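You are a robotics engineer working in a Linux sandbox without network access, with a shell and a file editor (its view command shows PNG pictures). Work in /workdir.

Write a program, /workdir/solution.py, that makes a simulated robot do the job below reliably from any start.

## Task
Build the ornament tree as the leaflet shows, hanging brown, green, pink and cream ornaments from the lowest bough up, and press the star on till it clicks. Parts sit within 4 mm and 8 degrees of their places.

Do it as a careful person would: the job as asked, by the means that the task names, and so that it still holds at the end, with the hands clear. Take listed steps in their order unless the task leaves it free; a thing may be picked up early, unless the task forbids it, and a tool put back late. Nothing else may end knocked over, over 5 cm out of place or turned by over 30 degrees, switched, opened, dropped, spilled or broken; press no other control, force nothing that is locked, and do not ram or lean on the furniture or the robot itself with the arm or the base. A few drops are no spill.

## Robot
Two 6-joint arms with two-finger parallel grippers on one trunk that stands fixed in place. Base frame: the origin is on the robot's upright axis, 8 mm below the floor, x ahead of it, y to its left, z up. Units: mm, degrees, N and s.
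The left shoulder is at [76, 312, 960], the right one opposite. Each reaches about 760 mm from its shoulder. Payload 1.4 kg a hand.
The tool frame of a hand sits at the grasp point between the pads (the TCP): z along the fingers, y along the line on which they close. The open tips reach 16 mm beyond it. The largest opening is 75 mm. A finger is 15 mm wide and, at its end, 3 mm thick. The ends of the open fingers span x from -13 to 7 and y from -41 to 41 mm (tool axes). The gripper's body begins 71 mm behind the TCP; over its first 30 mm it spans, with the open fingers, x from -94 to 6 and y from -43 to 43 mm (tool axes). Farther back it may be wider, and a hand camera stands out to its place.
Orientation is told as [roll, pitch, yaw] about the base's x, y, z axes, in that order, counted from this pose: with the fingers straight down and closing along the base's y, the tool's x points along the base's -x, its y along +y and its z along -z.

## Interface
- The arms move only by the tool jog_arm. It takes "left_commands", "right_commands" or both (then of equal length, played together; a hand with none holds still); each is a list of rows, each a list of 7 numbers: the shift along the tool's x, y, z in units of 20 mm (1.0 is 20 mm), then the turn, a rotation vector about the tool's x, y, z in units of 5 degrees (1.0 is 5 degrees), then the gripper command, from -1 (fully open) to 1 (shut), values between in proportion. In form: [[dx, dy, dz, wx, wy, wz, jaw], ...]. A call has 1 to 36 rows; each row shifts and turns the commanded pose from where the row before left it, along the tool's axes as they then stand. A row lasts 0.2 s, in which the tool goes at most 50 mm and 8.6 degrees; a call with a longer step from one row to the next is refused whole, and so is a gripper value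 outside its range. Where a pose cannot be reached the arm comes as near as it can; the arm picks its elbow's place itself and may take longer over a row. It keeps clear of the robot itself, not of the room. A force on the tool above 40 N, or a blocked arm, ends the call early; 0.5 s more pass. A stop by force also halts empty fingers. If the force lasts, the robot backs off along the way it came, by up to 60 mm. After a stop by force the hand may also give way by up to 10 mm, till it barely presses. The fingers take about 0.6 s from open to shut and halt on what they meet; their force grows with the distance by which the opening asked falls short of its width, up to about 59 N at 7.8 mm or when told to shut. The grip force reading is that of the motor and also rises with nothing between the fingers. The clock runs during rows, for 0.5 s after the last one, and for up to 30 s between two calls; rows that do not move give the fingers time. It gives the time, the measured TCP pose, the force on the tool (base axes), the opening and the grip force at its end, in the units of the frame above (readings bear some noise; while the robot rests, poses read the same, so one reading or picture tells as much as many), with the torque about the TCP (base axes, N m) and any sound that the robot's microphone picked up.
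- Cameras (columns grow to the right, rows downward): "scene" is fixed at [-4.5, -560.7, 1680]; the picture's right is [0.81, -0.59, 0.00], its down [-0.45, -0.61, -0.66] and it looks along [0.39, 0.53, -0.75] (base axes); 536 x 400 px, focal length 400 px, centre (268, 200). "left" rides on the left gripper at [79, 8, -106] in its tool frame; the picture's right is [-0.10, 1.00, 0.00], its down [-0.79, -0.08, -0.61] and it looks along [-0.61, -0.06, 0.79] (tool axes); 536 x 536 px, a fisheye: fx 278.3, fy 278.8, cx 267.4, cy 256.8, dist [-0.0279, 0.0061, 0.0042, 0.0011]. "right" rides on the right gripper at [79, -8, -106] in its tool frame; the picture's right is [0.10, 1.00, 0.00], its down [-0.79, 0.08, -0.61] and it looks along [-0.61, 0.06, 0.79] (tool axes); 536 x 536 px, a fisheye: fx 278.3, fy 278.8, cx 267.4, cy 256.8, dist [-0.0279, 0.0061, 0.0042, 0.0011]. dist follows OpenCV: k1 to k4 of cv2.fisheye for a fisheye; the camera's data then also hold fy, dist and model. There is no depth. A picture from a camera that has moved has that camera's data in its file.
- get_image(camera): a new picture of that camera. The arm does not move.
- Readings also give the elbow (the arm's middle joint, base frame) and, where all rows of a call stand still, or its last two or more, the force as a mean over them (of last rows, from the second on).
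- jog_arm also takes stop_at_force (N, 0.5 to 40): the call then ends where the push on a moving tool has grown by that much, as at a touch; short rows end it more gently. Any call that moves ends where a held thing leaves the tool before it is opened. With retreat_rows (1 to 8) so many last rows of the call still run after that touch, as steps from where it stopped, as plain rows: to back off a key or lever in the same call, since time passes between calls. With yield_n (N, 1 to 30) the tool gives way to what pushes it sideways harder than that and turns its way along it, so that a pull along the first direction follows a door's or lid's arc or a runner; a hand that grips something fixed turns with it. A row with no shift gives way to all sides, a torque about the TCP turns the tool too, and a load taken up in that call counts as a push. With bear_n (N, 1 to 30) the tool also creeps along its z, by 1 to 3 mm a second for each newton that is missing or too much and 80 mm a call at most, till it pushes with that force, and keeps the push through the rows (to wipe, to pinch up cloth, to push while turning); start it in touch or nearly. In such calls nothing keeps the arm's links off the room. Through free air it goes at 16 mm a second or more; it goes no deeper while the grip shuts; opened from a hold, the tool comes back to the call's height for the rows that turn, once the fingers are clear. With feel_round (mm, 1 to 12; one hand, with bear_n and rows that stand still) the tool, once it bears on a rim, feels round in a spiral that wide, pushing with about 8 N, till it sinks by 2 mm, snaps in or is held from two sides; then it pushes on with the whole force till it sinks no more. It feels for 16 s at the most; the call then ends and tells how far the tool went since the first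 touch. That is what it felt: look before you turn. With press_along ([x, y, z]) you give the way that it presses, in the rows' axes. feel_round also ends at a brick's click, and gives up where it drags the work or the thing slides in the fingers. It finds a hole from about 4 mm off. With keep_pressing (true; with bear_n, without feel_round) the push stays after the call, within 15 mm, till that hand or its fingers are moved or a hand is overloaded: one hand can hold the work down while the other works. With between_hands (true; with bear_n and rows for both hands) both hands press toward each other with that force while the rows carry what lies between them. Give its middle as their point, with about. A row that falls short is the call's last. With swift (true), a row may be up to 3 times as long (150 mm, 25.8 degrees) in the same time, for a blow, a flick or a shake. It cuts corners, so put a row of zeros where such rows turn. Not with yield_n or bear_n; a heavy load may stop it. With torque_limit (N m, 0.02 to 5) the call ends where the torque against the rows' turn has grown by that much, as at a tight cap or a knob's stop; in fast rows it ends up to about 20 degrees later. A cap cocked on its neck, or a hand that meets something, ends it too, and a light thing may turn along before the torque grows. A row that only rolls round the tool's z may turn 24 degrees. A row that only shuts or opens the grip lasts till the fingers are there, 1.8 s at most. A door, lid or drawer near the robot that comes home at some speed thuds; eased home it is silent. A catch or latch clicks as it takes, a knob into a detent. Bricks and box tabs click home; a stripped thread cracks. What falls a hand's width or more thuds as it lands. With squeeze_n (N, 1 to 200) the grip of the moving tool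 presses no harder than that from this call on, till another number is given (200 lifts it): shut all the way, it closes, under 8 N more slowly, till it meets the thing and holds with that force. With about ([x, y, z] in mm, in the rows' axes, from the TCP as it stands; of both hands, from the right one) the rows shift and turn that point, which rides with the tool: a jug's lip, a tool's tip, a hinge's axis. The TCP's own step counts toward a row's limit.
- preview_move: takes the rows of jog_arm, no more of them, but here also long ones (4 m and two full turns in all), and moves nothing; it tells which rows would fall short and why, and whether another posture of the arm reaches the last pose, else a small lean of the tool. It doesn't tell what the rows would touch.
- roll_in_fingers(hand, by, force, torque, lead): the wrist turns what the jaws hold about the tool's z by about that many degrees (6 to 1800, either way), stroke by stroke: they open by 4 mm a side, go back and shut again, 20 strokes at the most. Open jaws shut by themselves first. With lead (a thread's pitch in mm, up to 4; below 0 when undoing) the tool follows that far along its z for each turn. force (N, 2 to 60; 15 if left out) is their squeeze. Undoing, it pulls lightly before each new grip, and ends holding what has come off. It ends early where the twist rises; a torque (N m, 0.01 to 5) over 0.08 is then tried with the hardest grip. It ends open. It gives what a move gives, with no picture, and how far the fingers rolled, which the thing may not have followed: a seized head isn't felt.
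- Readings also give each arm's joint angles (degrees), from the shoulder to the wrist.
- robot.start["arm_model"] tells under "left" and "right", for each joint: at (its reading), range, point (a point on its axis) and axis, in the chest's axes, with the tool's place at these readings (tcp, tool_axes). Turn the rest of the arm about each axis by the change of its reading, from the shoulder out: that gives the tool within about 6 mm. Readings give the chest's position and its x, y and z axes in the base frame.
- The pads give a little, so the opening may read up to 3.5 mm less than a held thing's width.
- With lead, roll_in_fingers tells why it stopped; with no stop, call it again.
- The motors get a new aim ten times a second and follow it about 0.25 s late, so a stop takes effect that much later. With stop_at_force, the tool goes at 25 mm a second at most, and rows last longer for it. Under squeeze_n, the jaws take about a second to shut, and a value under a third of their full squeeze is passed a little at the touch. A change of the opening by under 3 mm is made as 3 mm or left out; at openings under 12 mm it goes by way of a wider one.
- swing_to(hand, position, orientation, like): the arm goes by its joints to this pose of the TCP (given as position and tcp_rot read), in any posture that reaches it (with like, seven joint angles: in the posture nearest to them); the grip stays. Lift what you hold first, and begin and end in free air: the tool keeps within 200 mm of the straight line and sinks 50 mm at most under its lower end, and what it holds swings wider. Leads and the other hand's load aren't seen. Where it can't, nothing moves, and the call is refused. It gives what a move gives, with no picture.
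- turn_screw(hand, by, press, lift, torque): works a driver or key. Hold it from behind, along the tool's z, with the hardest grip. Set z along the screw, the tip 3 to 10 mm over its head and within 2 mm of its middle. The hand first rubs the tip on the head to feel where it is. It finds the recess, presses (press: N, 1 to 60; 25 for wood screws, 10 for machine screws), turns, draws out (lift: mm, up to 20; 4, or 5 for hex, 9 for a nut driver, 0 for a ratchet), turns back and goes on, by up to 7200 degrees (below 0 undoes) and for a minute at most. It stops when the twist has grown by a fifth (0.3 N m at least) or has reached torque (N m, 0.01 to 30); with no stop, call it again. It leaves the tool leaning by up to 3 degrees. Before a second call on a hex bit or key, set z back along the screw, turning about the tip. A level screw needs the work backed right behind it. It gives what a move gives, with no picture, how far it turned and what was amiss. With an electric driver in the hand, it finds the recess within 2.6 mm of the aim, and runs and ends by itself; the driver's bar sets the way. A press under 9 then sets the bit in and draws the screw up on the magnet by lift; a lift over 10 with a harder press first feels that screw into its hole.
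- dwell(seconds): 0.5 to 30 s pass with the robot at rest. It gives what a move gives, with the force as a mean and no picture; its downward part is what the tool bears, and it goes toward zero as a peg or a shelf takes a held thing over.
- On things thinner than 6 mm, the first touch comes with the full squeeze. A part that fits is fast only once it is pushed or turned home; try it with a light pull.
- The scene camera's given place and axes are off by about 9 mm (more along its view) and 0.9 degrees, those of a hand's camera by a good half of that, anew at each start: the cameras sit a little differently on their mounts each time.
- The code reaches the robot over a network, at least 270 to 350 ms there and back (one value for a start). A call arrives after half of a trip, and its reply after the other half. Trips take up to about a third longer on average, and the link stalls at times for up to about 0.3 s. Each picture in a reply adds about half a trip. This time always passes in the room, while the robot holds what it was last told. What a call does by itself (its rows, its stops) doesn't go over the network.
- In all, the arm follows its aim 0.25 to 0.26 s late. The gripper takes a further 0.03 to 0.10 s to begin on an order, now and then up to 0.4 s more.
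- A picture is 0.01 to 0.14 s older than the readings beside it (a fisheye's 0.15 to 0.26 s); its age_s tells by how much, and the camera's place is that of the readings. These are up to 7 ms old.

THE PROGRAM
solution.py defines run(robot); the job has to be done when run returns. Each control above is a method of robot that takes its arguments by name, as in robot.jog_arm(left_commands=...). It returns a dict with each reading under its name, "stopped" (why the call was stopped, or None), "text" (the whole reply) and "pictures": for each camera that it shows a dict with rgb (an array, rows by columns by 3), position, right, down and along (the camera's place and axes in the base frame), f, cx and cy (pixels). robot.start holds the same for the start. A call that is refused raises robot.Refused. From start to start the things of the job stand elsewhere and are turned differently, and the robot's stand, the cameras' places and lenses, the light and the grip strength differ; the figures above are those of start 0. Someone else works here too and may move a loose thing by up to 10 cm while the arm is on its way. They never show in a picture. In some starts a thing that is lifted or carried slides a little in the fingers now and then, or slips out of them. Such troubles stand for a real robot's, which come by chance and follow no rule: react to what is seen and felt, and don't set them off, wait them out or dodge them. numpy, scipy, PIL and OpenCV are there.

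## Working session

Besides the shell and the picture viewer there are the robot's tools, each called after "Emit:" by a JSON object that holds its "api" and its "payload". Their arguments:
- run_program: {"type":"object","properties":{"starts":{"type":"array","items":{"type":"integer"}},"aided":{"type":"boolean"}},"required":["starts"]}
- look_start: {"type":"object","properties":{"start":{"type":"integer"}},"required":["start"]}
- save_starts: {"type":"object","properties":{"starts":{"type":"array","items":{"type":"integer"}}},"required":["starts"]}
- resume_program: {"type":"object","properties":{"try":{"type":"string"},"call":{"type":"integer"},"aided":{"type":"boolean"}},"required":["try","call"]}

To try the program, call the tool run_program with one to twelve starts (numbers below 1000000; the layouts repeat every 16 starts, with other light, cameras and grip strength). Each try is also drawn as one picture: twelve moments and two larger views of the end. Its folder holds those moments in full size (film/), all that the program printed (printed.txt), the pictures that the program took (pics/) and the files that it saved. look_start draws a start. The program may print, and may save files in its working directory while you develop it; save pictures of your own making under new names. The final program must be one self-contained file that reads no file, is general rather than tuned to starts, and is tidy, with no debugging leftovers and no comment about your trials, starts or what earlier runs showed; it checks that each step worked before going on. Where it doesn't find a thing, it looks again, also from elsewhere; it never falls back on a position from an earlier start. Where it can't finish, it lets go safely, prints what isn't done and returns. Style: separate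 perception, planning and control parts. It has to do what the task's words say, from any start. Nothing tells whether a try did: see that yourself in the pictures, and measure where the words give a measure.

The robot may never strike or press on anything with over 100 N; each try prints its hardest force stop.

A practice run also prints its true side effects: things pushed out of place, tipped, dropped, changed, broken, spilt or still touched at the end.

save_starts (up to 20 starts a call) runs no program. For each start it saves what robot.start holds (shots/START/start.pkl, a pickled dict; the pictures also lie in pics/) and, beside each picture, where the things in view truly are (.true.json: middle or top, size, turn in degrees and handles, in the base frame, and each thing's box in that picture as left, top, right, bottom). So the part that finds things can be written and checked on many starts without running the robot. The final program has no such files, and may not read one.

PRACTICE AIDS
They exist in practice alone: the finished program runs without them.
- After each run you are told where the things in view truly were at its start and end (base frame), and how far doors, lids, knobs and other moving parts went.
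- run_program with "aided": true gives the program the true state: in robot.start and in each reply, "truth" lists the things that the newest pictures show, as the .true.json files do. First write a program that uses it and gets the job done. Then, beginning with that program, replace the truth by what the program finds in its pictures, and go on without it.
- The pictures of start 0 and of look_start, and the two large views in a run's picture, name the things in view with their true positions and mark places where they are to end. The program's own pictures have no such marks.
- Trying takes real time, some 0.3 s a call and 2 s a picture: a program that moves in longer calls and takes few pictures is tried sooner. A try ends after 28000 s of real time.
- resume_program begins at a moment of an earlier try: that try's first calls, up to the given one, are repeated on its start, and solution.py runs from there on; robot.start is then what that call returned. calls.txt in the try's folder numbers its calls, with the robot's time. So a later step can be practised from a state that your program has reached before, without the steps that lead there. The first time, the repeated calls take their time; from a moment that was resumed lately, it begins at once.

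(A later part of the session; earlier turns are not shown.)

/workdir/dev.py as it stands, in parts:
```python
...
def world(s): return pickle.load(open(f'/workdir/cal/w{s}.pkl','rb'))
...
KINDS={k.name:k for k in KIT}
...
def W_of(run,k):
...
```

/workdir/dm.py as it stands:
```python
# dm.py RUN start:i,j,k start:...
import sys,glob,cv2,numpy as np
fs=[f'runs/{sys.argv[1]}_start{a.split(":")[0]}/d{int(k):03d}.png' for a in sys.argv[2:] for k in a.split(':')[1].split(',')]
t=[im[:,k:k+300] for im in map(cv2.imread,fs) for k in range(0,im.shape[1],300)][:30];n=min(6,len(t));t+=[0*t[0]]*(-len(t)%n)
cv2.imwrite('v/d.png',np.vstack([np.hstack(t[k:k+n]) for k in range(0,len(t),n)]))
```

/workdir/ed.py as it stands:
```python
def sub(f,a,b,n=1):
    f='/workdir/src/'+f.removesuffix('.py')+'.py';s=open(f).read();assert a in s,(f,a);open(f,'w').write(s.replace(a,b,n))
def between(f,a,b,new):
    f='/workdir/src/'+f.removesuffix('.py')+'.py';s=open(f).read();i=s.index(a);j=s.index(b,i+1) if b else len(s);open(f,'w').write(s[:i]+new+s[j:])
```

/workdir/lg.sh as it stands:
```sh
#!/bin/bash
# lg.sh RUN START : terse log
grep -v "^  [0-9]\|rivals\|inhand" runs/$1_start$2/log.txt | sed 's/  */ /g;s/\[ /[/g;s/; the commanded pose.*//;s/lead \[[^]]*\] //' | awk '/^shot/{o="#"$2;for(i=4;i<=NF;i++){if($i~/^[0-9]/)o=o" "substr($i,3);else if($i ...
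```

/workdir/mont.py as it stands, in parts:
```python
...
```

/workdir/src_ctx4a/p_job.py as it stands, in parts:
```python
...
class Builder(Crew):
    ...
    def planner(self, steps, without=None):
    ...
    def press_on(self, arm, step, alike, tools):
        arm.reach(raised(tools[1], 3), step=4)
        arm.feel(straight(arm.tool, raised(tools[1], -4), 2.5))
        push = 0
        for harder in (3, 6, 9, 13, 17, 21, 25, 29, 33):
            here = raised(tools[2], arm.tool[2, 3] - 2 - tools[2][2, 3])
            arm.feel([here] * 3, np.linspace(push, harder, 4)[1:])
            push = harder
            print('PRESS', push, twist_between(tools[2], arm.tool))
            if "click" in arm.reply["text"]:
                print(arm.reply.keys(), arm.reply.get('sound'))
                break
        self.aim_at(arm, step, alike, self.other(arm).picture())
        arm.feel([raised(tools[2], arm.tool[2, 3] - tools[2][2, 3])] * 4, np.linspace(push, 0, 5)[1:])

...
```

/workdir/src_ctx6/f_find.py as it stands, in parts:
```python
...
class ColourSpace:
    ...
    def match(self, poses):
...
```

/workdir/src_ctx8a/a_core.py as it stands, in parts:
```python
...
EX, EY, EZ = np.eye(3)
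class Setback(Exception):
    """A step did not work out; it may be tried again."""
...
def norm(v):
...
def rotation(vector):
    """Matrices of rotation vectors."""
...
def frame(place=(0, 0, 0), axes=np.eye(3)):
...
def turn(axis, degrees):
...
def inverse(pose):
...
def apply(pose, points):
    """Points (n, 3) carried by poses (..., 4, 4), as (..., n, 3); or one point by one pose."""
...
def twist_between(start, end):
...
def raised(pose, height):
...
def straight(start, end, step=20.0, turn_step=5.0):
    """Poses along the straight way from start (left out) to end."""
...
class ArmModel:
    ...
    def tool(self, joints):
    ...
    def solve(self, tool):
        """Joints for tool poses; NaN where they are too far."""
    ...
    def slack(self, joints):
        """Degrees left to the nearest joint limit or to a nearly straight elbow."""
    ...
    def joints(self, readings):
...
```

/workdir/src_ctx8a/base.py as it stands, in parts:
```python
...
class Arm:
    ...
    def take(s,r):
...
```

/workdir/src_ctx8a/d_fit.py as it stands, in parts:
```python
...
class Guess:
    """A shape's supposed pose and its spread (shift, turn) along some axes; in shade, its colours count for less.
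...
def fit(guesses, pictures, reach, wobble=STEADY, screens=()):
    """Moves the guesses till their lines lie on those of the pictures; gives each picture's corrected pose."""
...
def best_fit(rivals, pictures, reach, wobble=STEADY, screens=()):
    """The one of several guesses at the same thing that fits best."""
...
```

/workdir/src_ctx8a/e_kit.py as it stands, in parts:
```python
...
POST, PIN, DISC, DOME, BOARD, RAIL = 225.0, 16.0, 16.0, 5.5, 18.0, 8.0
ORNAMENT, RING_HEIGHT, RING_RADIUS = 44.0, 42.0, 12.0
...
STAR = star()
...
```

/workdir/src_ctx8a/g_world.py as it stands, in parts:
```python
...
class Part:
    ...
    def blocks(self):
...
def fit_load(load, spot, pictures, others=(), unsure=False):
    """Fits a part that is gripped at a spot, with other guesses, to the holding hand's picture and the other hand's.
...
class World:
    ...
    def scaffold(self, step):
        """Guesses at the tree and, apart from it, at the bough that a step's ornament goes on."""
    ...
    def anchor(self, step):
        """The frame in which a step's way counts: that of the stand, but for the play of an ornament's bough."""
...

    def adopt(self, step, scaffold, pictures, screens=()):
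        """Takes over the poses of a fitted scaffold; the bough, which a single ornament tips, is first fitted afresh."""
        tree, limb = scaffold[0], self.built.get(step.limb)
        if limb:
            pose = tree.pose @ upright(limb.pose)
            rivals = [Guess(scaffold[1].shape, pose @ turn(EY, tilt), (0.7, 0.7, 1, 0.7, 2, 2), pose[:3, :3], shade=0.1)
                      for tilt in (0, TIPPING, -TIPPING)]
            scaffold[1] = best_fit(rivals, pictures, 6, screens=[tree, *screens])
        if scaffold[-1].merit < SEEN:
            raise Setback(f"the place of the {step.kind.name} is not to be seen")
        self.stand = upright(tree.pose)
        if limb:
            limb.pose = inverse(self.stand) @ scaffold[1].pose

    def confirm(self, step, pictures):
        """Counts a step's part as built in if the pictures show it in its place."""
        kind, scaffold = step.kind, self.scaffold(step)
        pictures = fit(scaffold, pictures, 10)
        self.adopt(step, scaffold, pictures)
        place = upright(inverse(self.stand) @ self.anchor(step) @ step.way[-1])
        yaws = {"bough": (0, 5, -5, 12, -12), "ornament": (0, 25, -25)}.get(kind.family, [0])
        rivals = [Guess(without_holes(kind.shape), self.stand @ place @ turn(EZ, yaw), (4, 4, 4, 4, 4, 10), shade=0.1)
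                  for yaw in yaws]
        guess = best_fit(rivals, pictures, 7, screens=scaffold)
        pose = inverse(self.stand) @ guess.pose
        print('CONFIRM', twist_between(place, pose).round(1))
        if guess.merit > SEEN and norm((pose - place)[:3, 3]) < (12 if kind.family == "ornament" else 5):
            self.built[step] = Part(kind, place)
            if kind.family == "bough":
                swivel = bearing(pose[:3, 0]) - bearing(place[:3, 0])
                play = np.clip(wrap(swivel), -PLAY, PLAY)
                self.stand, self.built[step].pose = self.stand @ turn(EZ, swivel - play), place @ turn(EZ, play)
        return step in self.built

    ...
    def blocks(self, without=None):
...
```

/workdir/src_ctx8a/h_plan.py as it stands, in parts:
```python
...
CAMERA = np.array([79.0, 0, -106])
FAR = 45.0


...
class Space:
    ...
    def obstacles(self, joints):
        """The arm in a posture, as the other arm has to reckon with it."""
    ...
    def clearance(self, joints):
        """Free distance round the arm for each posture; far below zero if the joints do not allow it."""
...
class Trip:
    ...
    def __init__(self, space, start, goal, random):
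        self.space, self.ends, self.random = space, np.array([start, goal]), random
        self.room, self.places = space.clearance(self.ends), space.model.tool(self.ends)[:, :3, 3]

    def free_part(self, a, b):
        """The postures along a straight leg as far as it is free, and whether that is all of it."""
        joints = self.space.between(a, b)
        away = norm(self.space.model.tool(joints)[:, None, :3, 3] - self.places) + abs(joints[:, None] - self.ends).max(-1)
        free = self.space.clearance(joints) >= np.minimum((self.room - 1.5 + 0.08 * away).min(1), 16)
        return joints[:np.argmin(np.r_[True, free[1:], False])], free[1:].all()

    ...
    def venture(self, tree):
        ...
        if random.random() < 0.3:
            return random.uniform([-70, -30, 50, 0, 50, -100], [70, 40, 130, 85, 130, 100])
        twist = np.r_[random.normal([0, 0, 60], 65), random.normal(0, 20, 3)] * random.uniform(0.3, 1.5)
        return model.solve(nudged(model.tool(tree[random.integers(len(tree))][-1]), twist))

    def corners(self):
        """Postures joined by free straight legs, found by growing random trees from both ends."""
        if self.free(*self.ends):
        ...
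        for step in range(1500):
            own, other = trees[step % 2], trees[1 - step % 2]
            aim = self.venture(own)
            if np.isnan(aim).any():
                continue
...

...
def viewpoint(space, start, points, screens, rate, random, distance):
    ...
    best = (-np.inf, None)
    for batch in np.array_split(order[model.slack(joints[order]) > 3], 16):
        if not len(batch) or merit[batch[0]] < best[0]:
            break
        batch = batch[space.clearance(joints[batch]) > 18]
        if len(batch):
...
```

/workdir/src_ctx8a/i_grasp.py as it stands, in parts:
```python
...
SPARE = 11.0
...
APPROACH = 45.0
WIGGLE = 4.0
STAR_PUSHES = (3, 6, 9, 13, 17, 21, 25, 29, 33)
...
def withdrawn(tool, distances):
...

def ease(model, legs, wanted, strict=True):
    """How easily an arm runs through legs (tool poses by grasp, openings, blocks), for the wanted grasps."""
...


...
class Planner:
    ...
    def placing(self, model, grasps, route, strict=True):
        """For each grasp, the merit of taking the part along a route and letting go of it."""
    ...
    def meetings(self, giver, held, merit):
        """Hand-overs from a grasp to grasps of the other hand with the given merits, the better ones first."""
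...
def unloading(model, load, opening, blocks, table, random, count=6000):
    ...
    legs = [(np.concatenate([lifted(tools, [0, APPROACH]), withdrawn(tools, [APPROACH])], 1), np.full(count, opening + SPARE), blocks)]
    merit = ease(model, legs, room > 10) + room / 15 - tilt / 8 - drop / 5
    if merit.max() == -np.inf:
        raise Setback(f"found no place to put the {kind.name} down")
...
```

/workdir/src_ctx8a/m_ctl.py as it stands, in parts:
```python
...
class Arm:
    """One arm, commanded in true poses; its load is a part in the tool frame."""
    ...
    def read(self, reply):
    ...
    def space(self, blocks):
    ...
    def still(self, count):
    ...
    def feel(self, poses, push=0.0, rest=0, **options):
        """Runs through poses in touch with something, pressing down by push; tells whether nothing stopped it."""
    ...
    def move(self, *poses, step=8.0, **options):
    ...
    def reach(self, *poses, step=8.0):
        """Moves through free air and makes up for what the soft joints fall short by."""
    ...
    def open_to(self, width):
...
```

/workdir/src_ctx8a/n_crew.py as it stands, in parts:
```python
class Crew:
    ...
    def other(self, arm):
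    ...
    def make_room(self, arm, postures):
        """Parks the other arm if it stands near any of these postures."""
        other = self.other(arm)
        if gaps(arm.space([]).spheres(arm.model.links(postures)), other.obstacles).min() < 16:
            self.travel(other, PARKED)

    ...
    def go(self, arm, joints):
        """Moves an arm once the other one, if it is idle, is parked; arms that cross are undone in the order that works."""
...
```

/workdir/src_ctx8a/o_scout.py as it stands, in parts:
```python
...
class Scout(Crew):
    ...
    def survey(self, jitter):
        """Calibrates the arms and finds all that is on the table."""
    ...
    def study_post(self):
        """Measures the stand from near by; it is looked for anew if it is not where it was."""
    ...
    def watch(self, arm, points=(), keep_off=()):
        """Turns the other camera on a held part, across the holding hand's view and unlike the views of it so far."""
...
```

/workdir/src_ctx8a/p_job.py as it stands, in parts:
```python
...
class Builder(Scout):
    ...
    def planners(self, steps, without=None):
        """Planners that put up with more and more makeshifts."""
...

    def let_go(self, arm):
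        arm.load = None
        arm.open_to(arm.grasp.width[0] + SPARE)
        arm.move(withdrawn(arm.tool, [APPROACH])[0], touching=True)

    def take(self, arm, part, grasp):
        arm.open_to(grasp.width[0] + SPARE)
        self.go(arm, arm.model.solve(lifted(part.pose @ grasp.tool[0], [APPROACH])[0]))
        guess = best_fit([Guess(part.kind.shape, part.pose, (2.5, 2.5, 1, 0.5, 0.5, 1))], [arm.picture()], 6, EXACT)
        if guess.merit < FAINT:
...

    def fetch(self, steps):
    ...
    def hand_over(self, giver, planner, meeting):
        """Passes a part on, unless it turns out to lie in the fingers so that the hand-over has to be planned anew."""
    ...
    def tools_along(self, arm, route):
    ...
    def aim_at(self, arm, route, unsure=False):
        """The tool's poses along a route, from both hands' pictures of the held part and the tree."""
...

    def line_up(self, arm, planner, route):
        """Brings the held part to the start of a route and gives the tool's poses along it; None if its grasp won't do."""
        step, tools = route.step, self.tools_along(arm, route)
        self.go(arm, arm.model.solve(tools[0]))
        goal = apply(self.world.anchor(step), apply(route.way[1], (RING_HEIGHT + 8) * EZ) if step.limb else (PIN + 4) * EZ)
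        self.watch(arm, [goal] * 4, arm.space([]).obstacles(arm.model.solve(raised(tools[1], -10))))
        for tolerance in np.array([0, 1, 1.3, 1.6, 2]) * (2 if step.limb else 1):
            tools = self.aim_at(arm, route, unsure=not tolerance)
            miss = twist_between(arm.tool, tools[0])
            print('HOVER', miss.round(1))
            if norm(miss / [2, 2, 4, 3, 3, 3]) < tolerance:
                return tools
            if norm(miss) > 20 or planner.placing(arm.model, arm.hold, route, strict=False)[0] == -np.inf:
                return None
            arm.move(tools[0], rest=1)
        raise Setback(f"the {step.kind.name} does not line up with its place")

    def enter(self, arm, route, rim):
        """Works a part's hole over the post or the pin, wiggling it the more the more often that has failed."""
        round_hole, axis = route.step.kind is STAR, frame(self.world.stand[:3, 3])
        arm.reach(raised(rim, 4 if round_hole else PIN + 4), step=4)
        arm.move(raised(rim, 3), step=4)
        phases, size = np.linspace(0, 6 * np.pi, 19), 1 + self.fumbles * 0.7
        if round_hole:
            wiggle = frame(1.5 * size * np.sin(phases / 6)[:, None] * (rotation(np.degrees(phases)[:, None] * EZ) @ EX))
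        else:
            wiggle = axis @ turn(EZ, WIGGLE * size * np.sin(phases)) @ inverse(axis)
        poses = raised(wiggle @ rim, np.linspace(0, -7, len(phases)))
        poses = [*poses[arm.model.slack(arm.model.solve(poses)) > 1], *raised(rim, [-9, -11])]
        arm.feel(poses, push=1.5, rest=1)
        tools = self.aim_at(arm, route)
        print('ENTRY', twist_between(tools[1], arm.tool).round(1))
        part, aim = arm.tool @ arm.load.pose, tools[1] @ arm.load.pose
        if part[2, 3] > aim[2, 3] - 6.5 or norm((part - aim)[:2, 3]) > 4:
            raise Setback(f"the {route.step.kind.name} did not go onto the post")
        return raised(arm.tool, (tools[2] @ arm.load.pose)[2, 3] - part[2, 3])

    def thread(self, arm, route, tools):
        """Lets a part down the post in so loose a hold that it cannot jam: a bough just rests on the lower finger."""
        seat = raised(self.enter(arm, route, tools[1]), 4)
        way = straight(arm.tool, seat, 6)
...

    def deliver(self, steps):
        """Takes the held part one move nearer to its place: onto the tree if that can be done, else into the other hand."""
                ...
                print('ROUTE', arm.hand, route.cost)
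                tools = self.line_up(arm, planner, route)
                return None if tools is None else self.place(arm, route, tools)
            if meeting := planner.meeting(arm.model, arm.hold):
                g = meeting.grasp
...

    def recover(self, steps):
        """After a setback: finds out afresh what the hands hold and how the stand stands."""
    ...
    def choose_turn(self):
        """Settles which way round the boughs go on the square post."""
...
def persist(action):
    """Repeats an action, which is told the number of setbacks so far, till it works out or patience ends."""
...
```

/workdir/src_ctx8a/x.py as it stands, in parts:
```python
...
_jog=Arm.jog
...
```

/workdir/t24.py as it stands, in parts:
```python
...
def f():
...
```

```bash
cd /workdir && sed -i 's/rivals\\|inhand"/rivals\\|inhand\\|   trip\\|   limb"/' lg.sh; python3 dm.py 020 21:114,115 23:127,128; sed -n '/^def ornament/,/^def /p;/^ORNAMENTS/,+3p' src/e_kit.py; grep -h "squeeze_n': 4" runs/020*/log.txt | awk '{print $NF}' | sort -n | tr '\n' ' '
```

```text
def ornament(name, material, body):
    ring = circle(RING_RADIUS, 32)[:, ::-1] + RING_HEIGHT * EZ
    blocks = [Block(frame(), radius=22), Block(frame(25 * EZ), radius=6),
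              drum(13, -1.5, 1.5).carried(frame(RING_HEIGHT * EZ) @ turn(EY, 90))]
    spheres = np.array([(0, 0, 0, 22), (0, 0, 25, 6), *((*point, 2) for point in ring[:-1:4])])
    return Kind(name, "ornament", Shape([Solid(material, body), Solid("wood", globe(5.7, 25))], [ring]), blocks, spheres,
                turn(EZ, [0, 180]), leaning((0, 35, 70, 101, 124), range(0, 180, 15)))


def star():
ORNAMENTS = [ornament("brown ball", "brown", globe(21.7)), ornament("green ball", "green", globe(21.7)),
             ornament("pink drop", "pink", DROP), ornament("cream drop", "cream", DROP)]
STAR = star()
KIT = {STAR: 1, BEAD: 3, **dict.fromkeys(BOUGHS, 1), TRUNK: 1, **dict.fromkeys(ORNAMENTS[::-1], 2)}
36.6 37.4 37.8 38.0 38.4 39.1 39.3 39.4 39.6 39.6 39.6 39.7 39.7 39.7 39.8 39.8 39.8 39.9 39.9 39.9 39.9 39.9 39.9 39.9 40.0 40.0 40.0 40.0 40.0 40.0 40.0 40.1 40.1 40.1 40.1 40.1 40.1 40.1 40.1 40.1 40.2 40.2 40.2 40.2 40.2 40.2 40.2 40.2 40.2 40.3 40.3 40.5 40.5 40.5 40.5 40.5 40.5 40.6 40.7 40.7 40.7 40.7 40.8 40.9 40.9 41.2 41.2 42.2 42.4 42.4 42.4 42.5 42.6 42.6 42.6 42.6 42.8 42.8 42.8 42.8 42.8 42.8 
```

View /workdir/v/d.png

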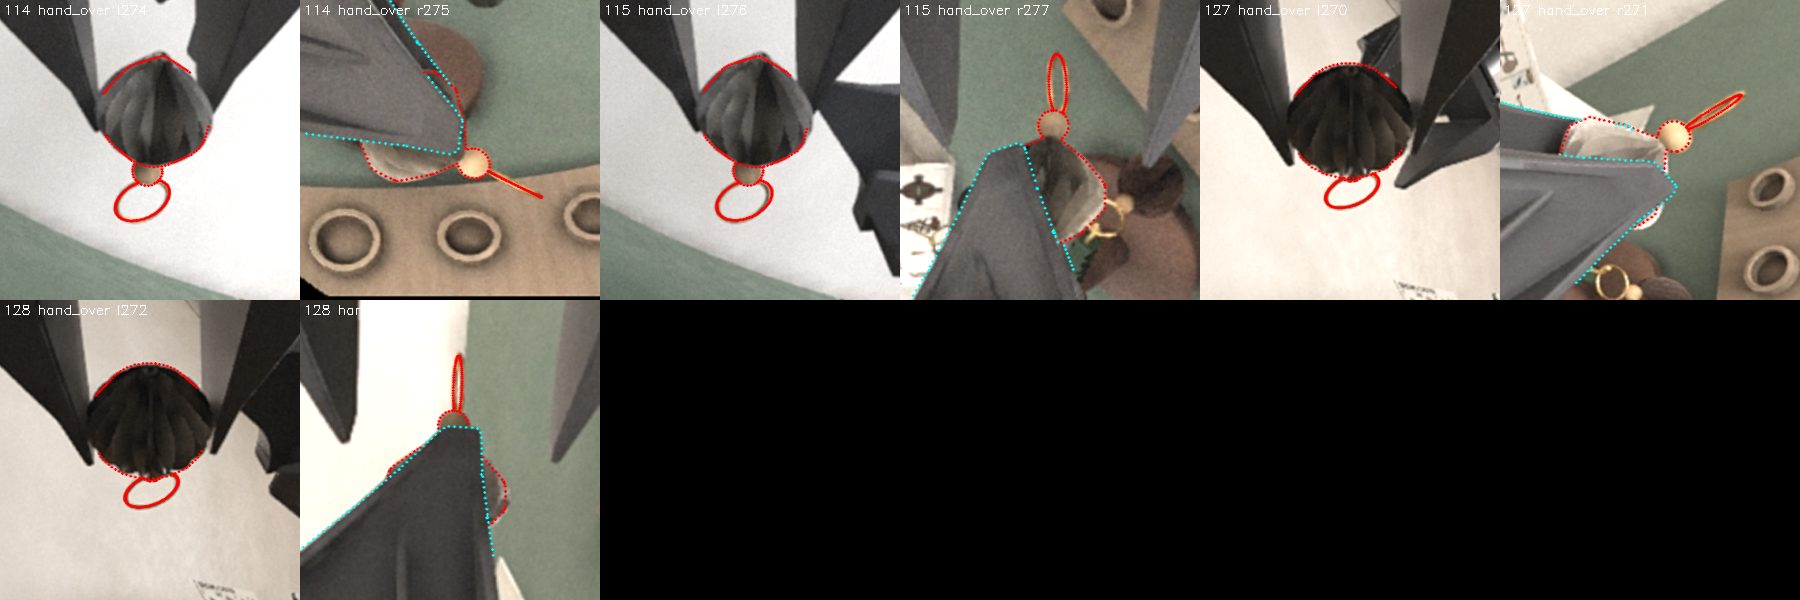

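```bash
cd /workdir && cat > /tmp/g.py <<'EOF'
import re,glob
for d in sorted(glob.glob('runs/020_start*')):
    L=open(d+'/log.txt').read().splitlines();out=[]
    for i,l in enumerate(L):
        if l.startswith('====='): name=l[6:8]
        if l.startswith(('PICK','PASS')): how=l[:4];g=re.sub(r'\s+',' ',l[l.index('['):])
        if "squeeze_n': 4" in l:
            h=l.split()[1];nx=[x.split(' w ')[1].split()[0] for x in L[i+1:i+40] if re.match(rf'..\d+ {h} n',x)][:2]
            if how=='PASS': print(d[-2:],name,h,l.split()[-1],nx,g)
            else: out.append(name+l.split()[-1]+'>'+nx[1])
    print('   picks',*out)
EOF
python3 /tmp/g.py; grep -A3 -B1 'left the tool' runs/020_start21/log.txt | cut -c1-330; grep -n "^DROP" -A2 src/e_kit.py
```

```text
16 br r 40.1 ['40.0', '40.0'] [-2. -3. 3.] [-0.71 0.7 0.07] [ 0.48 0.56 -0.68]
16 gr l 42.8 ['39.4', '39.4'] [4. 3. 4.] [ 0.51 -0.86 -0.02] [-0.66 -0.38 -0.65]
16 pi r 42.5 ['39.8', '54.6'] [-0. 1. -2.] [-0.97 -0.25 -0.03] [ 0.14 -0.65 0.74]
16 pi l 42.8 ['40.0', '40.0'] [0. 0. 7.] [ 0.42 -0.91 0. ] [-0.05 -0.03 -1. ]
   picks br39.4>39.4 br39.1>39.1 gr39.6>39.3 gr40.1>40.0 pi40.6>40.8 pi40.1>40.1 cr40.1>40.1 cr40.1>40.1
17 gr l 40.7 ['40.0', '40.0'] [2. 6. 2.] [ 0.9 -0.37 0.25] [-0.31 -0.92 -0.25]
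17 pi l 42.8 ['40.2', '54.7'] [-1. -0. -2.] [ 0.43 -0.9 0. ] [0.32 0.15 0.94]
17 pi r 40.2 ['39.8', '39.8'] [-2. 6. 1.] [ 0.93 0.32 -0.16] [ 0.29 -0.93 -0.21]
17 cr l 42.6 ['40.0', '55.0'] [-1. -0. -2.] [ 0.14 -0.99 -0. ] [0.4 0.06 0.92]
17 cr r 42.6 ['42.1', '42.1'] [-0. 4. 1.] [ 1. 0.02 -0.04] [ 0.01 -0.98 -0.19]
   picks br39.8>39.8 br39.8>39.8 gr40.0>39.3 gr39.8>39.8 pi40.0>40.0 pi40.5>40.5 cr40.7>40.7 cr40.7>40.7
   picks
19 pi l 42.8 ['42.4', '54.5'] [-2. 0. -2.] [-0.08 -1. 0.02] [ 0.58 -0.03 0.81]
19 pi r 40.2 ['39.6', '39.6'] [0. 3. 1.] [ 0.99 -0.1 0.13] [-0.08 -0.98 -0.19]
   picks br40.0>40.0 br39.6>39.6 gr40.0>40.0 gr42.8>38.0 pi40.0>40.0 pi40.0>40.4 cr40.0>40.0 cr40.2>40.0
20 gr l 40.8 ['36.0', '36.0'] [-0. 2. 5.] [-0.77 -0.61 0.16] [ 0.08 -0.34 -0.94]
   picks br36.6>36.3 br40.2>40.2 gr38.4>37.5 gr37.8>37.2 pi40.2>39.9 pi39.9>39.6 cr39.9>39.9 cr39.6>39.6
21 cr l 42.4 ['38.0', '54.8'] [-1. -0. -2.] [ 0.43 -0.9 0. ] [0.32 0.15 0.94]
21 cr r 42.2 ['0.0', '10.9'] [-1. 2. 0.] [ 0.95 0.31 -0. ] [ 0.31 -0.94 -0.15]
   picks br37.4>37.0 br38.0>37.8 gr39.9>37.2 gr40.5>40.5 pi40.5>40.5 pi40.9>40.9 cr39.7>39.7 cr40.5>40.5 cr40.1>40.1
22 br r 40.2 ['39.9', '39.9'] [ 1. -2. 7.] [-0.31 0.91 0.27] [-0.15 0.23 -0.96]
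22 gr l 39.3 ['38.7', '38.7'] [-1. 2. 1.] [-0.73 0.17 -0.66] [ 0.32 -0.77 -0.55]
22 cr r 42.6 ['40.2', '55.2'] [-0. 0. -2.] [-0.98 -0.22 0. ] [ 0.05 -0.21 0.98]
22 cr l 42.6 ['39.9', '39.9'] [-1. -0. 4.] [-0.02 1. 0.01] [ 0.29 0.02 -0.96]
   picks br39.9>39.9 br40.5>40.5 gr40.2>39.9 gr39.9>39.9 pi40.2>40.2 pi40.2>40.2 cr39.9>39.9 cr39.9>39.9
23 br l 42.4 ['37.6', '37.6'] [1. 0. 4.] [-0.04 -1. 0.03] [-0.12 -0.03 -0.99]
23 gr l 40.1 ['38.9', '54.8'] [-3. -1. -0.] [ 0.18 -0.98 0.04] [0.98 0.18 0.1 ]
23 gr r 42.8 ['37.8', '37.8'] [-1. 6. 1.] [ 0.77 0.23 -0.6 ] [ 0.19 -0.97 -0.14]
23 cr l 41.2 ['40.9', '54.8'] [-0. -0. -3.] [ 0.24 -0.97 -0. ] [0.11 0.02 0.99]
23 cr r 42.4 ['0.0', '10.9'] [-1. 6. 1.] [ 1. 0.09 -0.01] [ 0.09 -0.98 -0.16]
23 cr r 40.7 ['40.5', '40.5'] [ 1. -5. 1.] [-0.96 -0.26 -0.14] [-0.21 0.93 -0.29]
   picks br40.3>38.0 br39.7>39.1 gr39.7>39.5 gr40.1>40.1 pi40.1>40.1 pi40.5>40.3 cr40.3>40.3 cr40.9>40.9 cr41.2>41.2
  2021 r n1 {'squeeze_n': 4} [424.9 -86.8 903.8] lead [-1.5  2.4  1.9 -0.3  0.1  0. ] F [-1.  1.  0.] w 42.2 
!!2024 l n1  [418.2 -82.6 905.6] lead [0. 0. 0. 0. 0. 0.] F [-0. -1. -1.] w 54.8 heard: thud stopped in row 1 (right hand): the held thing left the tool; the commanded pose is now the measured one
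  2026 l n6  [377.9 -71.7 922.4] lead [-1.8  0.4 -0.3  0.4  0.5 -0.2] F [ 1. -1.  0.] w 54.8 
ROUTE right 0.0
   trip 3 0 top 1103.0 
146:DROP = lathe((1, -22), (14.3, -14), (21.4, -5), (20.8, 3), (12.7, 12), (1, 21))
147-ORNAMENTS = [ornament("brown ball", "brown", globe(21.7)), ornament("green ball", "green", globe(21.7)),
148-             ornament("pink drop", "pink", DROP), ornament("cream drop", "cream", DROP)]
```

```bash
cd /workdir && cat > /tmp/g.py <<'EOF'
import re,glob,sys
for d in sorted(glob.glob(f'runs/{sys.argv[1]}_start*')):
    L=open(d+'/log.txt').read().splitlines();out=[]
    for i,l in enumerate(L):
        if l.startswith('====='): name=l[6:22]
        if l.startswith(('PICK','PASS')): v=[float(x) for x in re.findall(r'-?\d+\.\d*',l[l.index('['):])]
        if l.startswith('ROUTE'): r=l.split()[1][0]+l.split()[2][:3]
        if l.startswith('SEAT') and 'bough' in name: out.append(f'x{abs(v[0]):.0f} along{-v[6]*(1 if v[0]>0 else -1):.1f} {r} z{l[6:-1].split()[2]};')
    print(d[-2:],*out)
EOF
python3 /tmp/g.py 020
```

```text
16 x38 along0.1 r0.0 z2.2; x37 along0.8 r0.0 z-0.3; x36 along1.0 r0.0 z-1.7; x33 along0.5 r0.0 z-1.;
17 x64 along1.0 r0.0 z0.6; x27 along0.0 r0.0 z-0.2; x34 along1.0 r0.0 z-0.2; x36 along1.0 r0.0 z0.1;
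18
19 x26 along-0.2 r2.8 z-0.8; x27 along0.3 r0.0 z-1.; x36 along1.0 r0.0 z-0.3; x39 along1.0 r0.0 z0.8;
20 x60 along1.0 r0.0 z114.5; x27 along0.1 r0.0 z1.5; x36 along0.9 r0.0 z-0.2; x27 along0.2 r0.0 z-1.6;
21 x17 along0.1 r2.8 z-0.9; x27 along0.0 r0.0 z0.2; x35 along1.0 r0.0 z-1.; x27 along0.2 r0.0 z-2.2;
22 x29 along1.0 r2.8 z0.4; x27 along0.1 r0.0 z1.3; x35 along1.0 r0.0 z0.8; x35 along0.7 r0.0 z-0.7;
23 x28 along0.1 r0.0 z-0.2; x27 along0.1 r0.0 z1.; x35 along1.0 r0.0 z-0.3; x28 along0.1 r0.0 z0.5;
```

```bash
cd /workdir && grep -n "^EXACT\|STEADY,\|STEADY =" src/d_fit.py | head -3; cat > /tmp/e.py <<'EOF'
from ed import *
between('g_world','    def adopt(self','        if limb:\n            pose = tree','''    def adopt(self, step, scaffold, pictures, screens):
        """Takes over the poses of a fitted scaffold, after trying the post a width aside and the bough tipped either way."""
        rivals = [replace(scaffold[0], pose=scaffold[0].pose @ frame(6.5 * aside)) for aside in (0 * EX, EX, -EX, EY, -EY)]
        tree = scaffold[0] = best_fit(rivals, pictures, 4, screens=[*scaffold[1:], *screens])
        limb = self.built.get(step.limb)
''')
sub('g_world','''        pictures = fit(scaffold, pictures, 10)
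        self.adopt(step, scaffold, pictures)
''','''        screens = [Guess(kind.shape, self.anchor(step) @ step.way[-1])]
        pictures = fit(scaffold, pictures, 10, screens=screens)
        self.adopt(step, scaffold, pictures, screens)
''')
sub('h_plan','''        self.space, self.ends, self.random = space, np.array([start, goal]), random
''','''        self.space, self.ends, self.random, self.margin = space, np.array([start, goal]), random, MARGIN
''')
sub('h_plan','''np.minimum((self.room - 1.5 + 0.08 * away).min(1), 16)''','''np.minimum((self.room - 1.5 + self.margin * away / 200).min(1), self.margin)''')
sub('h_plan','''FAR = 45.0
''','''MARGIN, FAR = 16.0, 45.0
''')
sub('h_plan','''random.uniform(0.3, 1.5)''','''random.uniform(0.1, 1.5)''')
sub('h_plan','''found by growing random trees from both ends."""''','''found by growing random trees from both ends; the margin shrinks if need be."""''')
sub('h_plan','''            own, other = trees[step % 2], trees[1 - step % 2]
''','''            own, other = trees[step % 2], trees[1 - step % 2]
            self.margin = np.interp(step, [200, 800], [MARGIN, MARGIN / 3])
''')
sub('h_plan','''    for batch in np.array_split(order[model.slack(joints[order]) > 3], 16):''','''    for batch in np.array_split(order[(model.slack(joints[order]) > 3) & (joints[order, 1] > -50)], 16):''')
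sub('h_plan','space.clearance(joints[batch]) > 18]','space.clearance(joints[batch]) > MARGIN + 2]')
sub('n_crew','other.obstacles).min() < 16','other.obstacles).min() < MARGIN')
sub('i_grasp','''    merit = ease(model, legs, room > 10) + room / 15 - tilt / 8 - drop / 5
''','''    stretch = abs(norm((spots - model.base[:3, 3])[:, :2]) - 360)
    merit = ease(model, legs, room > 10) + room / 15 - tilt / 8 - drop / 5 - (stretch / 70) ** 2
''')
between('p_job','    def let_go(self','    def take(self','''    def let_go(self, arm):
        """Opens a hand and draws it straight back, the farther the more room there is."""
        arm.load = None
        arm.open_to(arm.grasp.width[0] + SPARE)
        way = withdrawn(arm.tool, APPROACH + 15 * np.arange(5))
        free = arm.space(self.blocks() + self.other(arm).obstacles).clearance(arm.model.solve(way[1:])) > MARGIN
        arm.move(way[np.argmin([*free, False])], touching=True)

''')
between('p_job','    def line_up(self','    def deliver(self','''    def line_up(self, arm, planner, route):
        """Steers the held part to the start of a route and gives the tool's poses along it; None if its grasp won't do."""
        for tolerance in np.array([0, 1, 1.3, 1.6, 2]) * (2 if route.step.limb else 1):
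            tools = self.aim_at(arm, route, unsure=not tolerance)
            miss = twist_between(arm.tool, tools[0])
            print('HOVER', miss.round(1))
            if norm(miss / [2, 2, 4, 3, 3, 3]) < tolerance:
                return tools
            if norm(miss) > 20 or planner.placing(arm.model, arm.hold, route, strict=False)[0] == -np.inf:
                return None
            arm.move(tools[0], rest=1)
        raise Setback(f"the {route.step.kind.name} does not line up with its place")

    def enter(self, arm, route, rim, vigour):
        """Works a part's hole over the post or the pin, and gives the tool's pose at the part's seat."""
        round_hole = route.step.kind is STAR
        arm.reach(raised(rim, 4 if round_hole else PIN + 4), step=4)
        arm.move(raised(rim, 3), step=4)
        axis = frame(self.world.stand[:3, 3])
        poses = axis @ stirring(vigour, 0 if round_hole else WIGGLE) @ inverse(axis) @ rim
        arm.feel(poses[arm.model.slack(arm.model.solve(poses)) > 1], push=1.5, rest=1)
        _, rim, seat = self.aim_at(arm, route) @ arm.load.pose
        part = arm.tool @ arm.load.pose
        print('ENTRY', twist_between(rim, part).round(1))
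        if part[2, 3] > rim[2, 3] - 6.5 or norm((part - rim)[:2, 3]) > 4:
            raise Setback(f"the {route.step.kind.name} did not go onto the post")
        return raised(arm.tool, seat[2, 3] - part[2, 3])

    def thread(self, arm, seat):
        """Lets a part down the post in a loose hold, lest it jam: a bough just rests on the lower finger."""
        seat, kind = raised(seat, 4), arm.load.kind
        self.make_room(arm, arm.model.solve(straight(arm.tool, seat, 6)))
        arm.load = None
        if kind.family == "bough":
            arm.open_to(arm.opening + 8)
        for easing in (0, 5, 5):
            start = raised(seat, arm.tool[2, 3] + easing - seat[2, 3])
            if arm.feel([start, *straight(start, seat, 6)], squeeze_n=5, stop_at_force=12) or arm.tool[2, 3] < seat[2, 3] + 10:
                break
        print('SEAT', twist_between(seat, arm.tool).round(1))

    def press_on(self, arm, seat):
        arm.clicked, push = False, 0
        for harder in STAR_PUSHES:
            if arm.clicked or not arm.feel([seat] * 3, np.linspace(push, harder, 4)[1:]):
                break
            push = harder
            print('PRESS', push, twist_between(seat, arm.tool).round(1))
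        arm.feel([seat] * 4, np.linspace(push, 0, 5)[1:])
        if not arm.clicked:
            raise Setback("the star did not click")

    def mount(self, arm, route, tools, vigour):
        if route.step.limb:
            arm.move(tools[1], step=5)
            arm.move(raised(tools[2], 1), step=3)
        elif route.step.kind is STAR:
            arm.clicked = False
            self.press_on(arm, self.enter(arm, route, tools[1], vigour))
        else:
            self.thread(arm, self.enter(arm, route, tools[1], vigour))

    def place(self, arm, planner, route):
        """Puts the held part on the tree, unless it turns out to lie in the fingers so that the route won't do."""
        step, tools = route.step, self.tools_along(arm, route)
        self.go(arm, arm.model.solve(tools[0]))
        goal = apply(self.world.anchor(step), apply(route.way[1], (RING_HEIGHT + 8) * EZ) if step.limb else (PIN + 4) * EZ)
        self.watch(arm, [goal] * 4, arm.space([]).obstacles(arm.model.solve(raised(tools[1], -10))))
        for vigour in (1, 1.4, 1.8):
            tools = self.line_up(arm, planner, route)
            if tools is None:
                return
            try:
                self.tried = step
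                self.mount(arm, route, tools, vigour)
                return self.let_go(arm)
            except Setback as setback:
                if not arm.load:
                    raise
                print(f"Trying again: {setback}.")
                arm.move(raised(arm.tool, tools[0][2, 3] - arm.tool[2, 3]), tools[0], step=4, touching=True)
        raise Setback(f"the {step.kind.name} keeps catching")

''')
sub('p_job','''        arm.clicked, push = False, 0
''','''        push = 0
''')
sub('p_job','''                tools = self.line_up(arm, planner, route)
                return None if tools is None else self.place(arm, route, tools)
''','''                return self.place(arm, planner, route)
''')
sub('i_grasp','''def ease(model''','''def stirring(vigour, wiggle):
    """Poses, relative to the rim of a hole, that rub over it to all sides while they sink slowly, and then go in."""
    share = np.linspace(0, 1, 33)
    waves = vigour * np.sin(2 * np.pi * share[:, None] * [5, 3.5, 2])
    shifts = np.column_stack([waves[:, :2] * (1 + 1.2 * share[:, None]), 1.5 - 7.5 * share])
    return np.concatenate([frame(shifts) @ turn(EZ, wiggle * share * waves[:, 2]), raised(frame(), [-9, -11])])


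def ease(model''')
EOF
PYTHONPATH=. python3 /tmp/e.py
cat > src/y3.py <<'EOF'
def old(v,w):
    ph=np.linspace(0,6*np.pi,19);return np.concatenate([raised(turn(EZ,4*np.sin(ph)),np.linspace(0,-7,19)),raised(frame(),[-9,-11])])
def peck(v,w):
    k=np.arange(33);s=k/32;a=k*2.4;r=1.6*np.sqrt((k%11)/10)
    return np.concatenate([frame(np.c_[r*np.cos(a),r*np.sin(a),2.5-7*s])@turn(EZ,3*s*np.sin(k*0.9)),raised(frame(),[-8,-11])])
class Done(Exception): pass
_enter=Builder.enter
def _e(self,arm,route,rim,vigour):
    rng=np.random.default_rng(3)
    for k in range(7):
        off=frame(1.3*rotation(rng.uniform(0,360)*EZ)@EX)@turn(EZ,rng.choice([-2,2]))
        for name,f,v,push in(('old',old,1,1.5),('s1',stirring,1,1.5),('s1p0',stirring,1,0),('s15',stirring,1.5,0.5),('peck',peck,1,0.5)):
            axis=frame(self.world.stand[:3,3]);r=axis@off@inverse(axis)@rim
            arm.reach(raised(rim,PIN+4),step=6);arm.move(raised(rim,10),raised(r,3),step=4);z=arm.tool[2,3]
            P=axis@f(v,WIGGLE)@inverse(axis)@r;P=P[arm.model.slack(arm.model.solve(P))>1]
            arm.feel(P,push=np.r_[[push]*(len(P)-2),1.5,1.5],rest=1);p0=arm.load.pose
            t=self.aim_at(arm,route)
            print('EXP',route.step.kind.family,name,twist_between(t[1],arm.tool).round(1),round(arm.tool[2,3]-z,1),round(twist_between(p0,arm.load.pose)[4],1),self.world.stand[:2,3].round(1))
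            arm.move(raised(arm.tool,t[0][2,3]-arm.tool[2,3]),t[0],step=5,touching=True,rest=1);rim=self.aim_at(arm,route)[1]
    return _enter(self,arm,route,rim,vigour)
DONE=set()
def _once(self,arm,route,rim,vigour):
    if route.step in DONE: return _enter(self,arm,route,rim,vigour)
    DONE.add(route.step);return _e(self,arm,route,rim,vigour)
Builder.enter=_once
_shut=Arm.shut
def _sh(self,f):
    _shut(self,f)
    if f<10:
        o=[(self.opening,self.reply[self.hand+'_grasp_force'])]
        for _ in range(3): _jog(self,self.still(2));o.append((self.opening,self.reply[self.hand+'_grasp_force']))
        print('GRIP',o)
Arm.shut=_sh
def _b(self,stages):
    persist(lambda n:self.survey(4*n));persist(lambda _:self.study_post());persist(partial(self.complete,stages[0]));persist(lambda _:self.study_post());self.choose_turn()
    try: persist(partial(self.complete,stages[1]))
    except Setback: persist(self.stand_clear)
    S=stages[-2]
    for k in range(9):
        try:
            if not self.holder: self.recover(S);self.fetch(S)
            arm=self.holder;Pl=next(self.planners(S));m=next(Pl.meetings(arm.model,arm.hold,Pl.grasps.carrying),None)
            if not m: break
            g=m.grasp;print('PASS',g.tool[0,:3,3].round(),g.tool[0,:3,1],g.tool[0,:3,2]);self.hand_over(arm,Pl,m)
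        except Setback as e: print('Trying',e)
Builder.build=_b
EOF
timeout 300 python3 t24.py 2>&1 | cut -c1-150 | head -12; ./mk.sh 3600 src/[a-z]_*.py src/x.py src/y3.py
```

```text
6:EXACT, STEADY, ROAMING, OTHER_ARM = (0.01, 0.01), (0.7, 0.1), (1.5, 0.3), (2.0, 0.3)
153:def fit(guesses, pictures, reach, wobble=STEADY, screens=()):
205:def best_fit(rivals, pictures, reach, wobble=STEADY, screens=()):
   rivals [0.19 0.7  0.49 0.34 0.46] [ 2.8 -0.3 -7.7  5.1 18.  -3.4]
   rivals [0.7  0.7  0.5  0.49] [ 1.2 -0.1  0.2  0.  -0.   0.1]
shot 0 f 0.77 cream0.77 wood0.54 wire0.81 | 0.68 wood0.70 walnut0.73 fir0.58 wire0.82 | 0.72 fir0.70 wire0.77 | 0.45 grey0.47
   inhand [ -7.4  -1.3   2.9 -10.3  -3.5 -15.4] discord [-1.  -1.   1.8]
   limb 0.71 [ 0.  -0.  -0.3  0.1  0.  -0. ]
   limb 0.85 [ 0.1  0.5  1.   2.  -0.2  0. ]
   limb 0.8 [ 0.  0. -0.  0. -0.  0.]
   limb 0.89 [-0.4 -0.2 -0.2  2.1 -0.5  0.1]
shot 1 confirm 0.74 cream0.75 wood0.68 wire0.71 | 0.81 wood0.87 walnut0.67 fir0.80 wire0.86 | 0.90 fir0.93 wire0.85
   rivals [0.72 0.58 0.72] [-0.1 -1.6  0.1  0.4 -1.4 -1.4]
CONFIRM [-0.5  1.5  0.1 -0.9  1.1 -1.4]
True
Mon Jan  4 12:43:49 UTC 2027
```

```bash
cd /workdir && cat > t39.py <<'EOF'
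exec(open('dev.py').read())
run='020_start16'
for n in(53,57):
  for d in([0,0,0],[5,0,0],[-5,0,0],[0,5,0],[0,-5,0],[5,5,0]):
    W=W_of(run,1);W.built={};s=W.stages[0][0];s0=W.stand;W.stand=frame(d)@s0;a,b=P(run,n),P(run,n+1);sc=W.scaffold(s)
    V,S=fit_load(Part(KINDS[a.load[0]],a.load[1]),a.load[2],[a,b],sc,False);r=(sc[0].pose-s0)[:3,3].round(1),round(sc[0].merit,2);t=time.time()
    W.adopt(s,sc,V,S);print(n,d,*r,(W.stand-s0)[:3,3].round(1),round(sc[0].merit,2),round(time.time()-t,1))
EOF
timeout 300 python3 t39.py
```

```text
53 [0, 0, 0] [-0.1  2.1  0.7] 0.88 [-0.3  1.9  1. ] 0.89 0.4
53 [5, 0, 0] [ 4.2 -4.2  0.6] 0.63 [ 0.5 -0.3  1.4] 0.89 0.4
53 [-5, 0, 0] [-0.1  2.1  0.7] 0.88 [-0.3  1.9  1. ] 0.89 0.4
53 [0, 5, 0] [-0.1  2.2  0.7] 0.87 [-0.3  1.9  1. ] 0.89 0.4
53 [0, -5, 0] [-0.1  2.1  0.7] 0.88 [-0.3  1.9  1. ] 0.89 0.4
53 [5, 5, 0] [-0.1  2.2  0.7] 0.88 [-0.3  1.9  1. ] 0.89 0.4
57 [0, 0, 0] [-0.9  2.4  1.1] 0.87 [-1.1  2.1  1.7] 0.91 0.4
57 [5, 0, 0] [ 3.3 -3.7  1. ] 0.63 [-0.2 -0.   2. ] 0.89 0.4
57 [-5, 0, 0] [-0.9  2.4  1.1] 0.87 [-1.1  2.1  1.7] 0.91 0.4
57 [0, 5, 0] [-0.9  2.4  1.5] 0.9 [-1.1  2.1  1.8] 0.9 0.4
57 [0, -5, 0] [-0.9  2.4  1.2] 0.88 [-1.1  2.1  1.7] 0.91 0.4
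57 [5, 5, 0] [-0.9  2.4  1.4] 0.9 [-1.1  2.   1.8] 0.9 0.4
```

Emit:
{"api": "run_program", "payload": {"starts": [18,22,23]}}

```text
start 18: the program crashed; ended at 1292 s after 545 calls; force stops 0; side effects: none; picture: runs/021_start18/film.png
truly, at the start (base frame, mm): ornament tree stand middle [466.0, 286.0, 876.0], turned 3.0 degrees; turned trunk middle [317.0, -88.0, 798.0], turned -60.0 degrees; longest fir bough middle [475.0, 590.0, 781.0], turned -86.0 degrees; little brown paper ball middle [321.0, 57.0, 804.0], turned -84.0 degrees; little brown paper ball middle [329.0, -22.0, 804.0], turned -84.0 degrees; trunk bead middle [414.0, -109.0, 783.0], turned -84.0 degrees; long fir bough middle [412.0, 586.0, 781.0], turned -86.0 degrees; little green paper ball middle [368.0, -231.0, 766.0], turned -135.0 degrees; little green paper ball middle [399.0, -58.0, 804.0], turned -168.0 degrees; trunk bead middle [479.0, -103.0, 783.0], turned -84.0 degrees; short fir bough middle [349.0, 581.0, 781.0], turned -86.0 degrees; little pink paper drop middle [468.0, 72.0, 804.0], turned -84.0 degrees; little pink paper drop middle [476.0, -7.0, 804.0], turned -84.0 degrees; trunk bead middle [544.0, -96.0, 783.0], turned -84.0 degrees; shortest fir bough middle [282.0, 632.0, 781.0], turned -86.0 degrees; little cream paper drop middle [542.0, 80.0, 804.0], turned -84.0 degrees
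truly, at the end (base frame, mm): ornament tree stand middle [466.0, 252.0, 876.0], turned -7.0 degrees; turned trunk middle [465.0, 252.0, 802.0], turned -6.0 degrees; longest fir bough middle [466.0, 252.0, 842.0], turned 84.0 degrees; little brown paper ball middle [321.0, 57.0, 804.0], turned -84.0 degrees; little brown paper ball middle [329.0, -22.0, 804.0], turned -84.0 degrees; trunk bead middle [414.0, -109.0, 783.0], turned -84.0 degrees; long fir bough middle [412.0, 586.0, 781.0], turned -86.0 degrees; little green paper ball middle [368.0, -231.0, 766.0], turned -135.0 degrees; little green paper ball middle [399.0, -58.0, 804.0], turned -168.0 degrees; trunk bead middle [479.0, -103.0, 783.0], turned -84.0 degrees; short fir bough middle [349.0, 581.0, 781.0], turned -86.0 degrees; little pink paper drop middle [468.0, 72.0, 804.0], turned -84.0 degrees; little pink paper drop middle [476.0, -7.0, 804.0], turned -84.0 degrees; trunk bead middle [544.0, -96.0, 783.0], turned -84.0 degrees; shortest fir bough middle [282.0, 632.0, 781.0], turned -86.0 degrees; little cream paper drop middle [542.0, 80.0, 804.0], turned -84.0 degrees
RuntimeError: crash, see log.txt

start 22: the program crashed; ended at 1736 s after 771 calls; force stops 0; side effects: none; picture: runs/021_start22/film.png
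truly, at the start (base frame, mm): ornament tree stand middle [327.0, 204.0, 874.0], turned 113.0 degrees; turned trunk middle [331.0, -173.0, 796.0], turned -92.0 degrees; longest fir bough middle [399.0, 476.0, 778.0], turned -93.0 degrees; little brown paper ball middle [252.0, 49.0, 763.0], turned 19.0 degrees; little brown paper ball middle [257.0, -230.0, 801.0], turned -36.0 degrees; trunk bead middle [338.0, -225.0, 781.0], turned -77.0 degrees; long fir bough middle [336.0, 479.0, 778.0], turned -93.0 degrees; little green paper ball middle [298.0, -55.0, 801.0], turned -77.0 degrees; little green paper ball middle [481.0, -311.0, 763.0], turned -140.0 degrees; trunk bead middle [401.0, -211.0, 781.0], turned -77.0 degrees; short fir bough middle [273.0, 483.0, 778.0], turned -93.0 degrees; little pink paper drop middle [370.0, -39.0, 802.0], turned -77.0 degrees; little pink paper drop middle [387.0, -117.0, 802.0], turned -77.0 degrees; trunk bead middle [465.0, -197.0, 781.0], turned -77.0 degrees; shortest fir bough middle [214.0, 542.0, 778.0], turned -93.0 degrees; little cream paper drop middle [442.0, -22.0, 802.0], turned -77.0 degrees
truly, at the end (base frame, mm): ornament tree stand middle [344.0, 149.0, 874.0], turned 63.0 degrees; turned trunk middle [344.0, 149.0, 800.0], turned -117.0 degrees; longest fir bough middle [344.0, 149.0, 839.0], turned -117.0 degrees; little brown paper ball middle [252.0, 49.0, 763.0], turned 19.0 degrees; little brown paper ball middle [257.0, -230.0, 801.0], turned -36.0 degrees; trunk bead middle [338.0, -225.0, 781.0], turned -77.0 degrees; long fir bough middle [336.0, 479.0, 778.0], turned -93.0 degrees; little green paper ball middle [298.0, -55.0, 801.0], turned -77.0 degrees; little green paper ball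 middle [481.0, -311.0, 763.0], turned -140.0 degrees; trunk bead middle [401.0, -211.0, 781.0], turned -77.0 degrees; short fir bough middle [273.0, 483.0, 778.0], turned -93.0 degrees; little pink paper drop middle [370.0, -39.0, 802.0], turned -77.0 degrees; little pink paper drop middle [387.0, -117.0, 802.0], turned -77.0 degrees; trunk bead middle [465.0, -197.0, 781.0], turned -77.0 degrees; shortest fir bough middle [214.0, 542.0, 778.0], turned -93.0 degrees; little cream paper drop middle [442.0, -22.0, 802.0], turned -77.0 degrees
RuntimeError: crash, see log.txt

start 23: the program crashed; ended at 1936 s after 888 calls; force stops 0; side effects: none; picture: runs/021_start23/film.png
truly, at the start (base frame, mm): ornament tree stand middle [522.0, 140.0, 860.0], turned 168.0 degrees; turned trunk middle [335.0, -225.0, 782.0], turned 108.0 degrees; longest fir bough middle [551.0, 508.0, 764.0], turned -85.0 degrees; little brown paper ball middle [352.0, 76.0, 749.0], turned -3.0 degrees; little brown paper ball middle [340.0, -161.0, 787.0], turned 99.0 degrees; trunk bead middle [431.0, -215.0, 767.0], turned -94.0 degrees; long fir bough middle [489.0, 503.0, 764.0], turned -85.0 degrees; little green paper ball middle [441.0, -41.0, 787.0], turned -94.0 degrees; little green paper ball middle [435.0, -120.0, 787.0], turned -94.0 degrees; trunk bead middle [496.0, -220.0, 767.0], turned -94.0 degrees; short fir bough middle [426.0, 497.0, 764.0], turned -85.0 degrees; little pink paper drop middle [515.0, -46.0, 787.0], turned -94.0 degrees; little pink paper drop middle [509.0, -126.0, 787.0], turned -94.0 degrees; trunk bead middle [560.0, -225.0, 767.0], turned -94.0 degrees; shortest fir bough middle [358.0, 547.0, 764.0], turned -85.0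 degrees; little cream paper drop middle [589.0, -51.0, 787.0], turned -94.0 degrees
truly, at the end (base frame, mm): ornament tree stand middle [582.0, -95.0, 886.0], turned -164.0 degrees; turned trunk middle [582.0, -95.0, 812.0], turned 106.0 degrees; longest fir bough middle [582.0, -95.0, 849.0], turned 106.0 degrees; little brown paper ball middle [352.0, 76.0, 749.0], turned -3.0 degrees; little brown paper ball middle [344.0, -165.0, 787.0], turned 96.0 degrees; trunk bead middle [431.0, -223.0, 767.0], turned -97.0 degrees; long fir bough middle [489.0, 503.0, 764.0], turned -85.0 degrees; little green paper ball middle [452.0, -52.0, 787.0], turned -97.0 degrees; little green paper ball middle [440.0, -130.0, 788.0], turned -101.0 degrees; trunk bead middle [496.0, -231.0, 767.0], turned -96.0 degrees; short fir bough middle [426.0, 497.0, 764.0], turned -85.0 degrees; little pink paper drop middle [475.0, -131.0, 786.0], turned 87.0 degrees; little pink paper drop middle [510.0, -212.0, 763.0], turned 93.0 degrees; trunk bead middle [560.0, -236.0, 767.0], turned -96.0 degrees; shortest fir bough middle [358.0, 547.0, 764.0], turned -85.0 degrees; little cream paper drop middle [688.0, -148.0, 745.0], turned 157.0 degrees
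RuntimeError: crash, see log.txt
```

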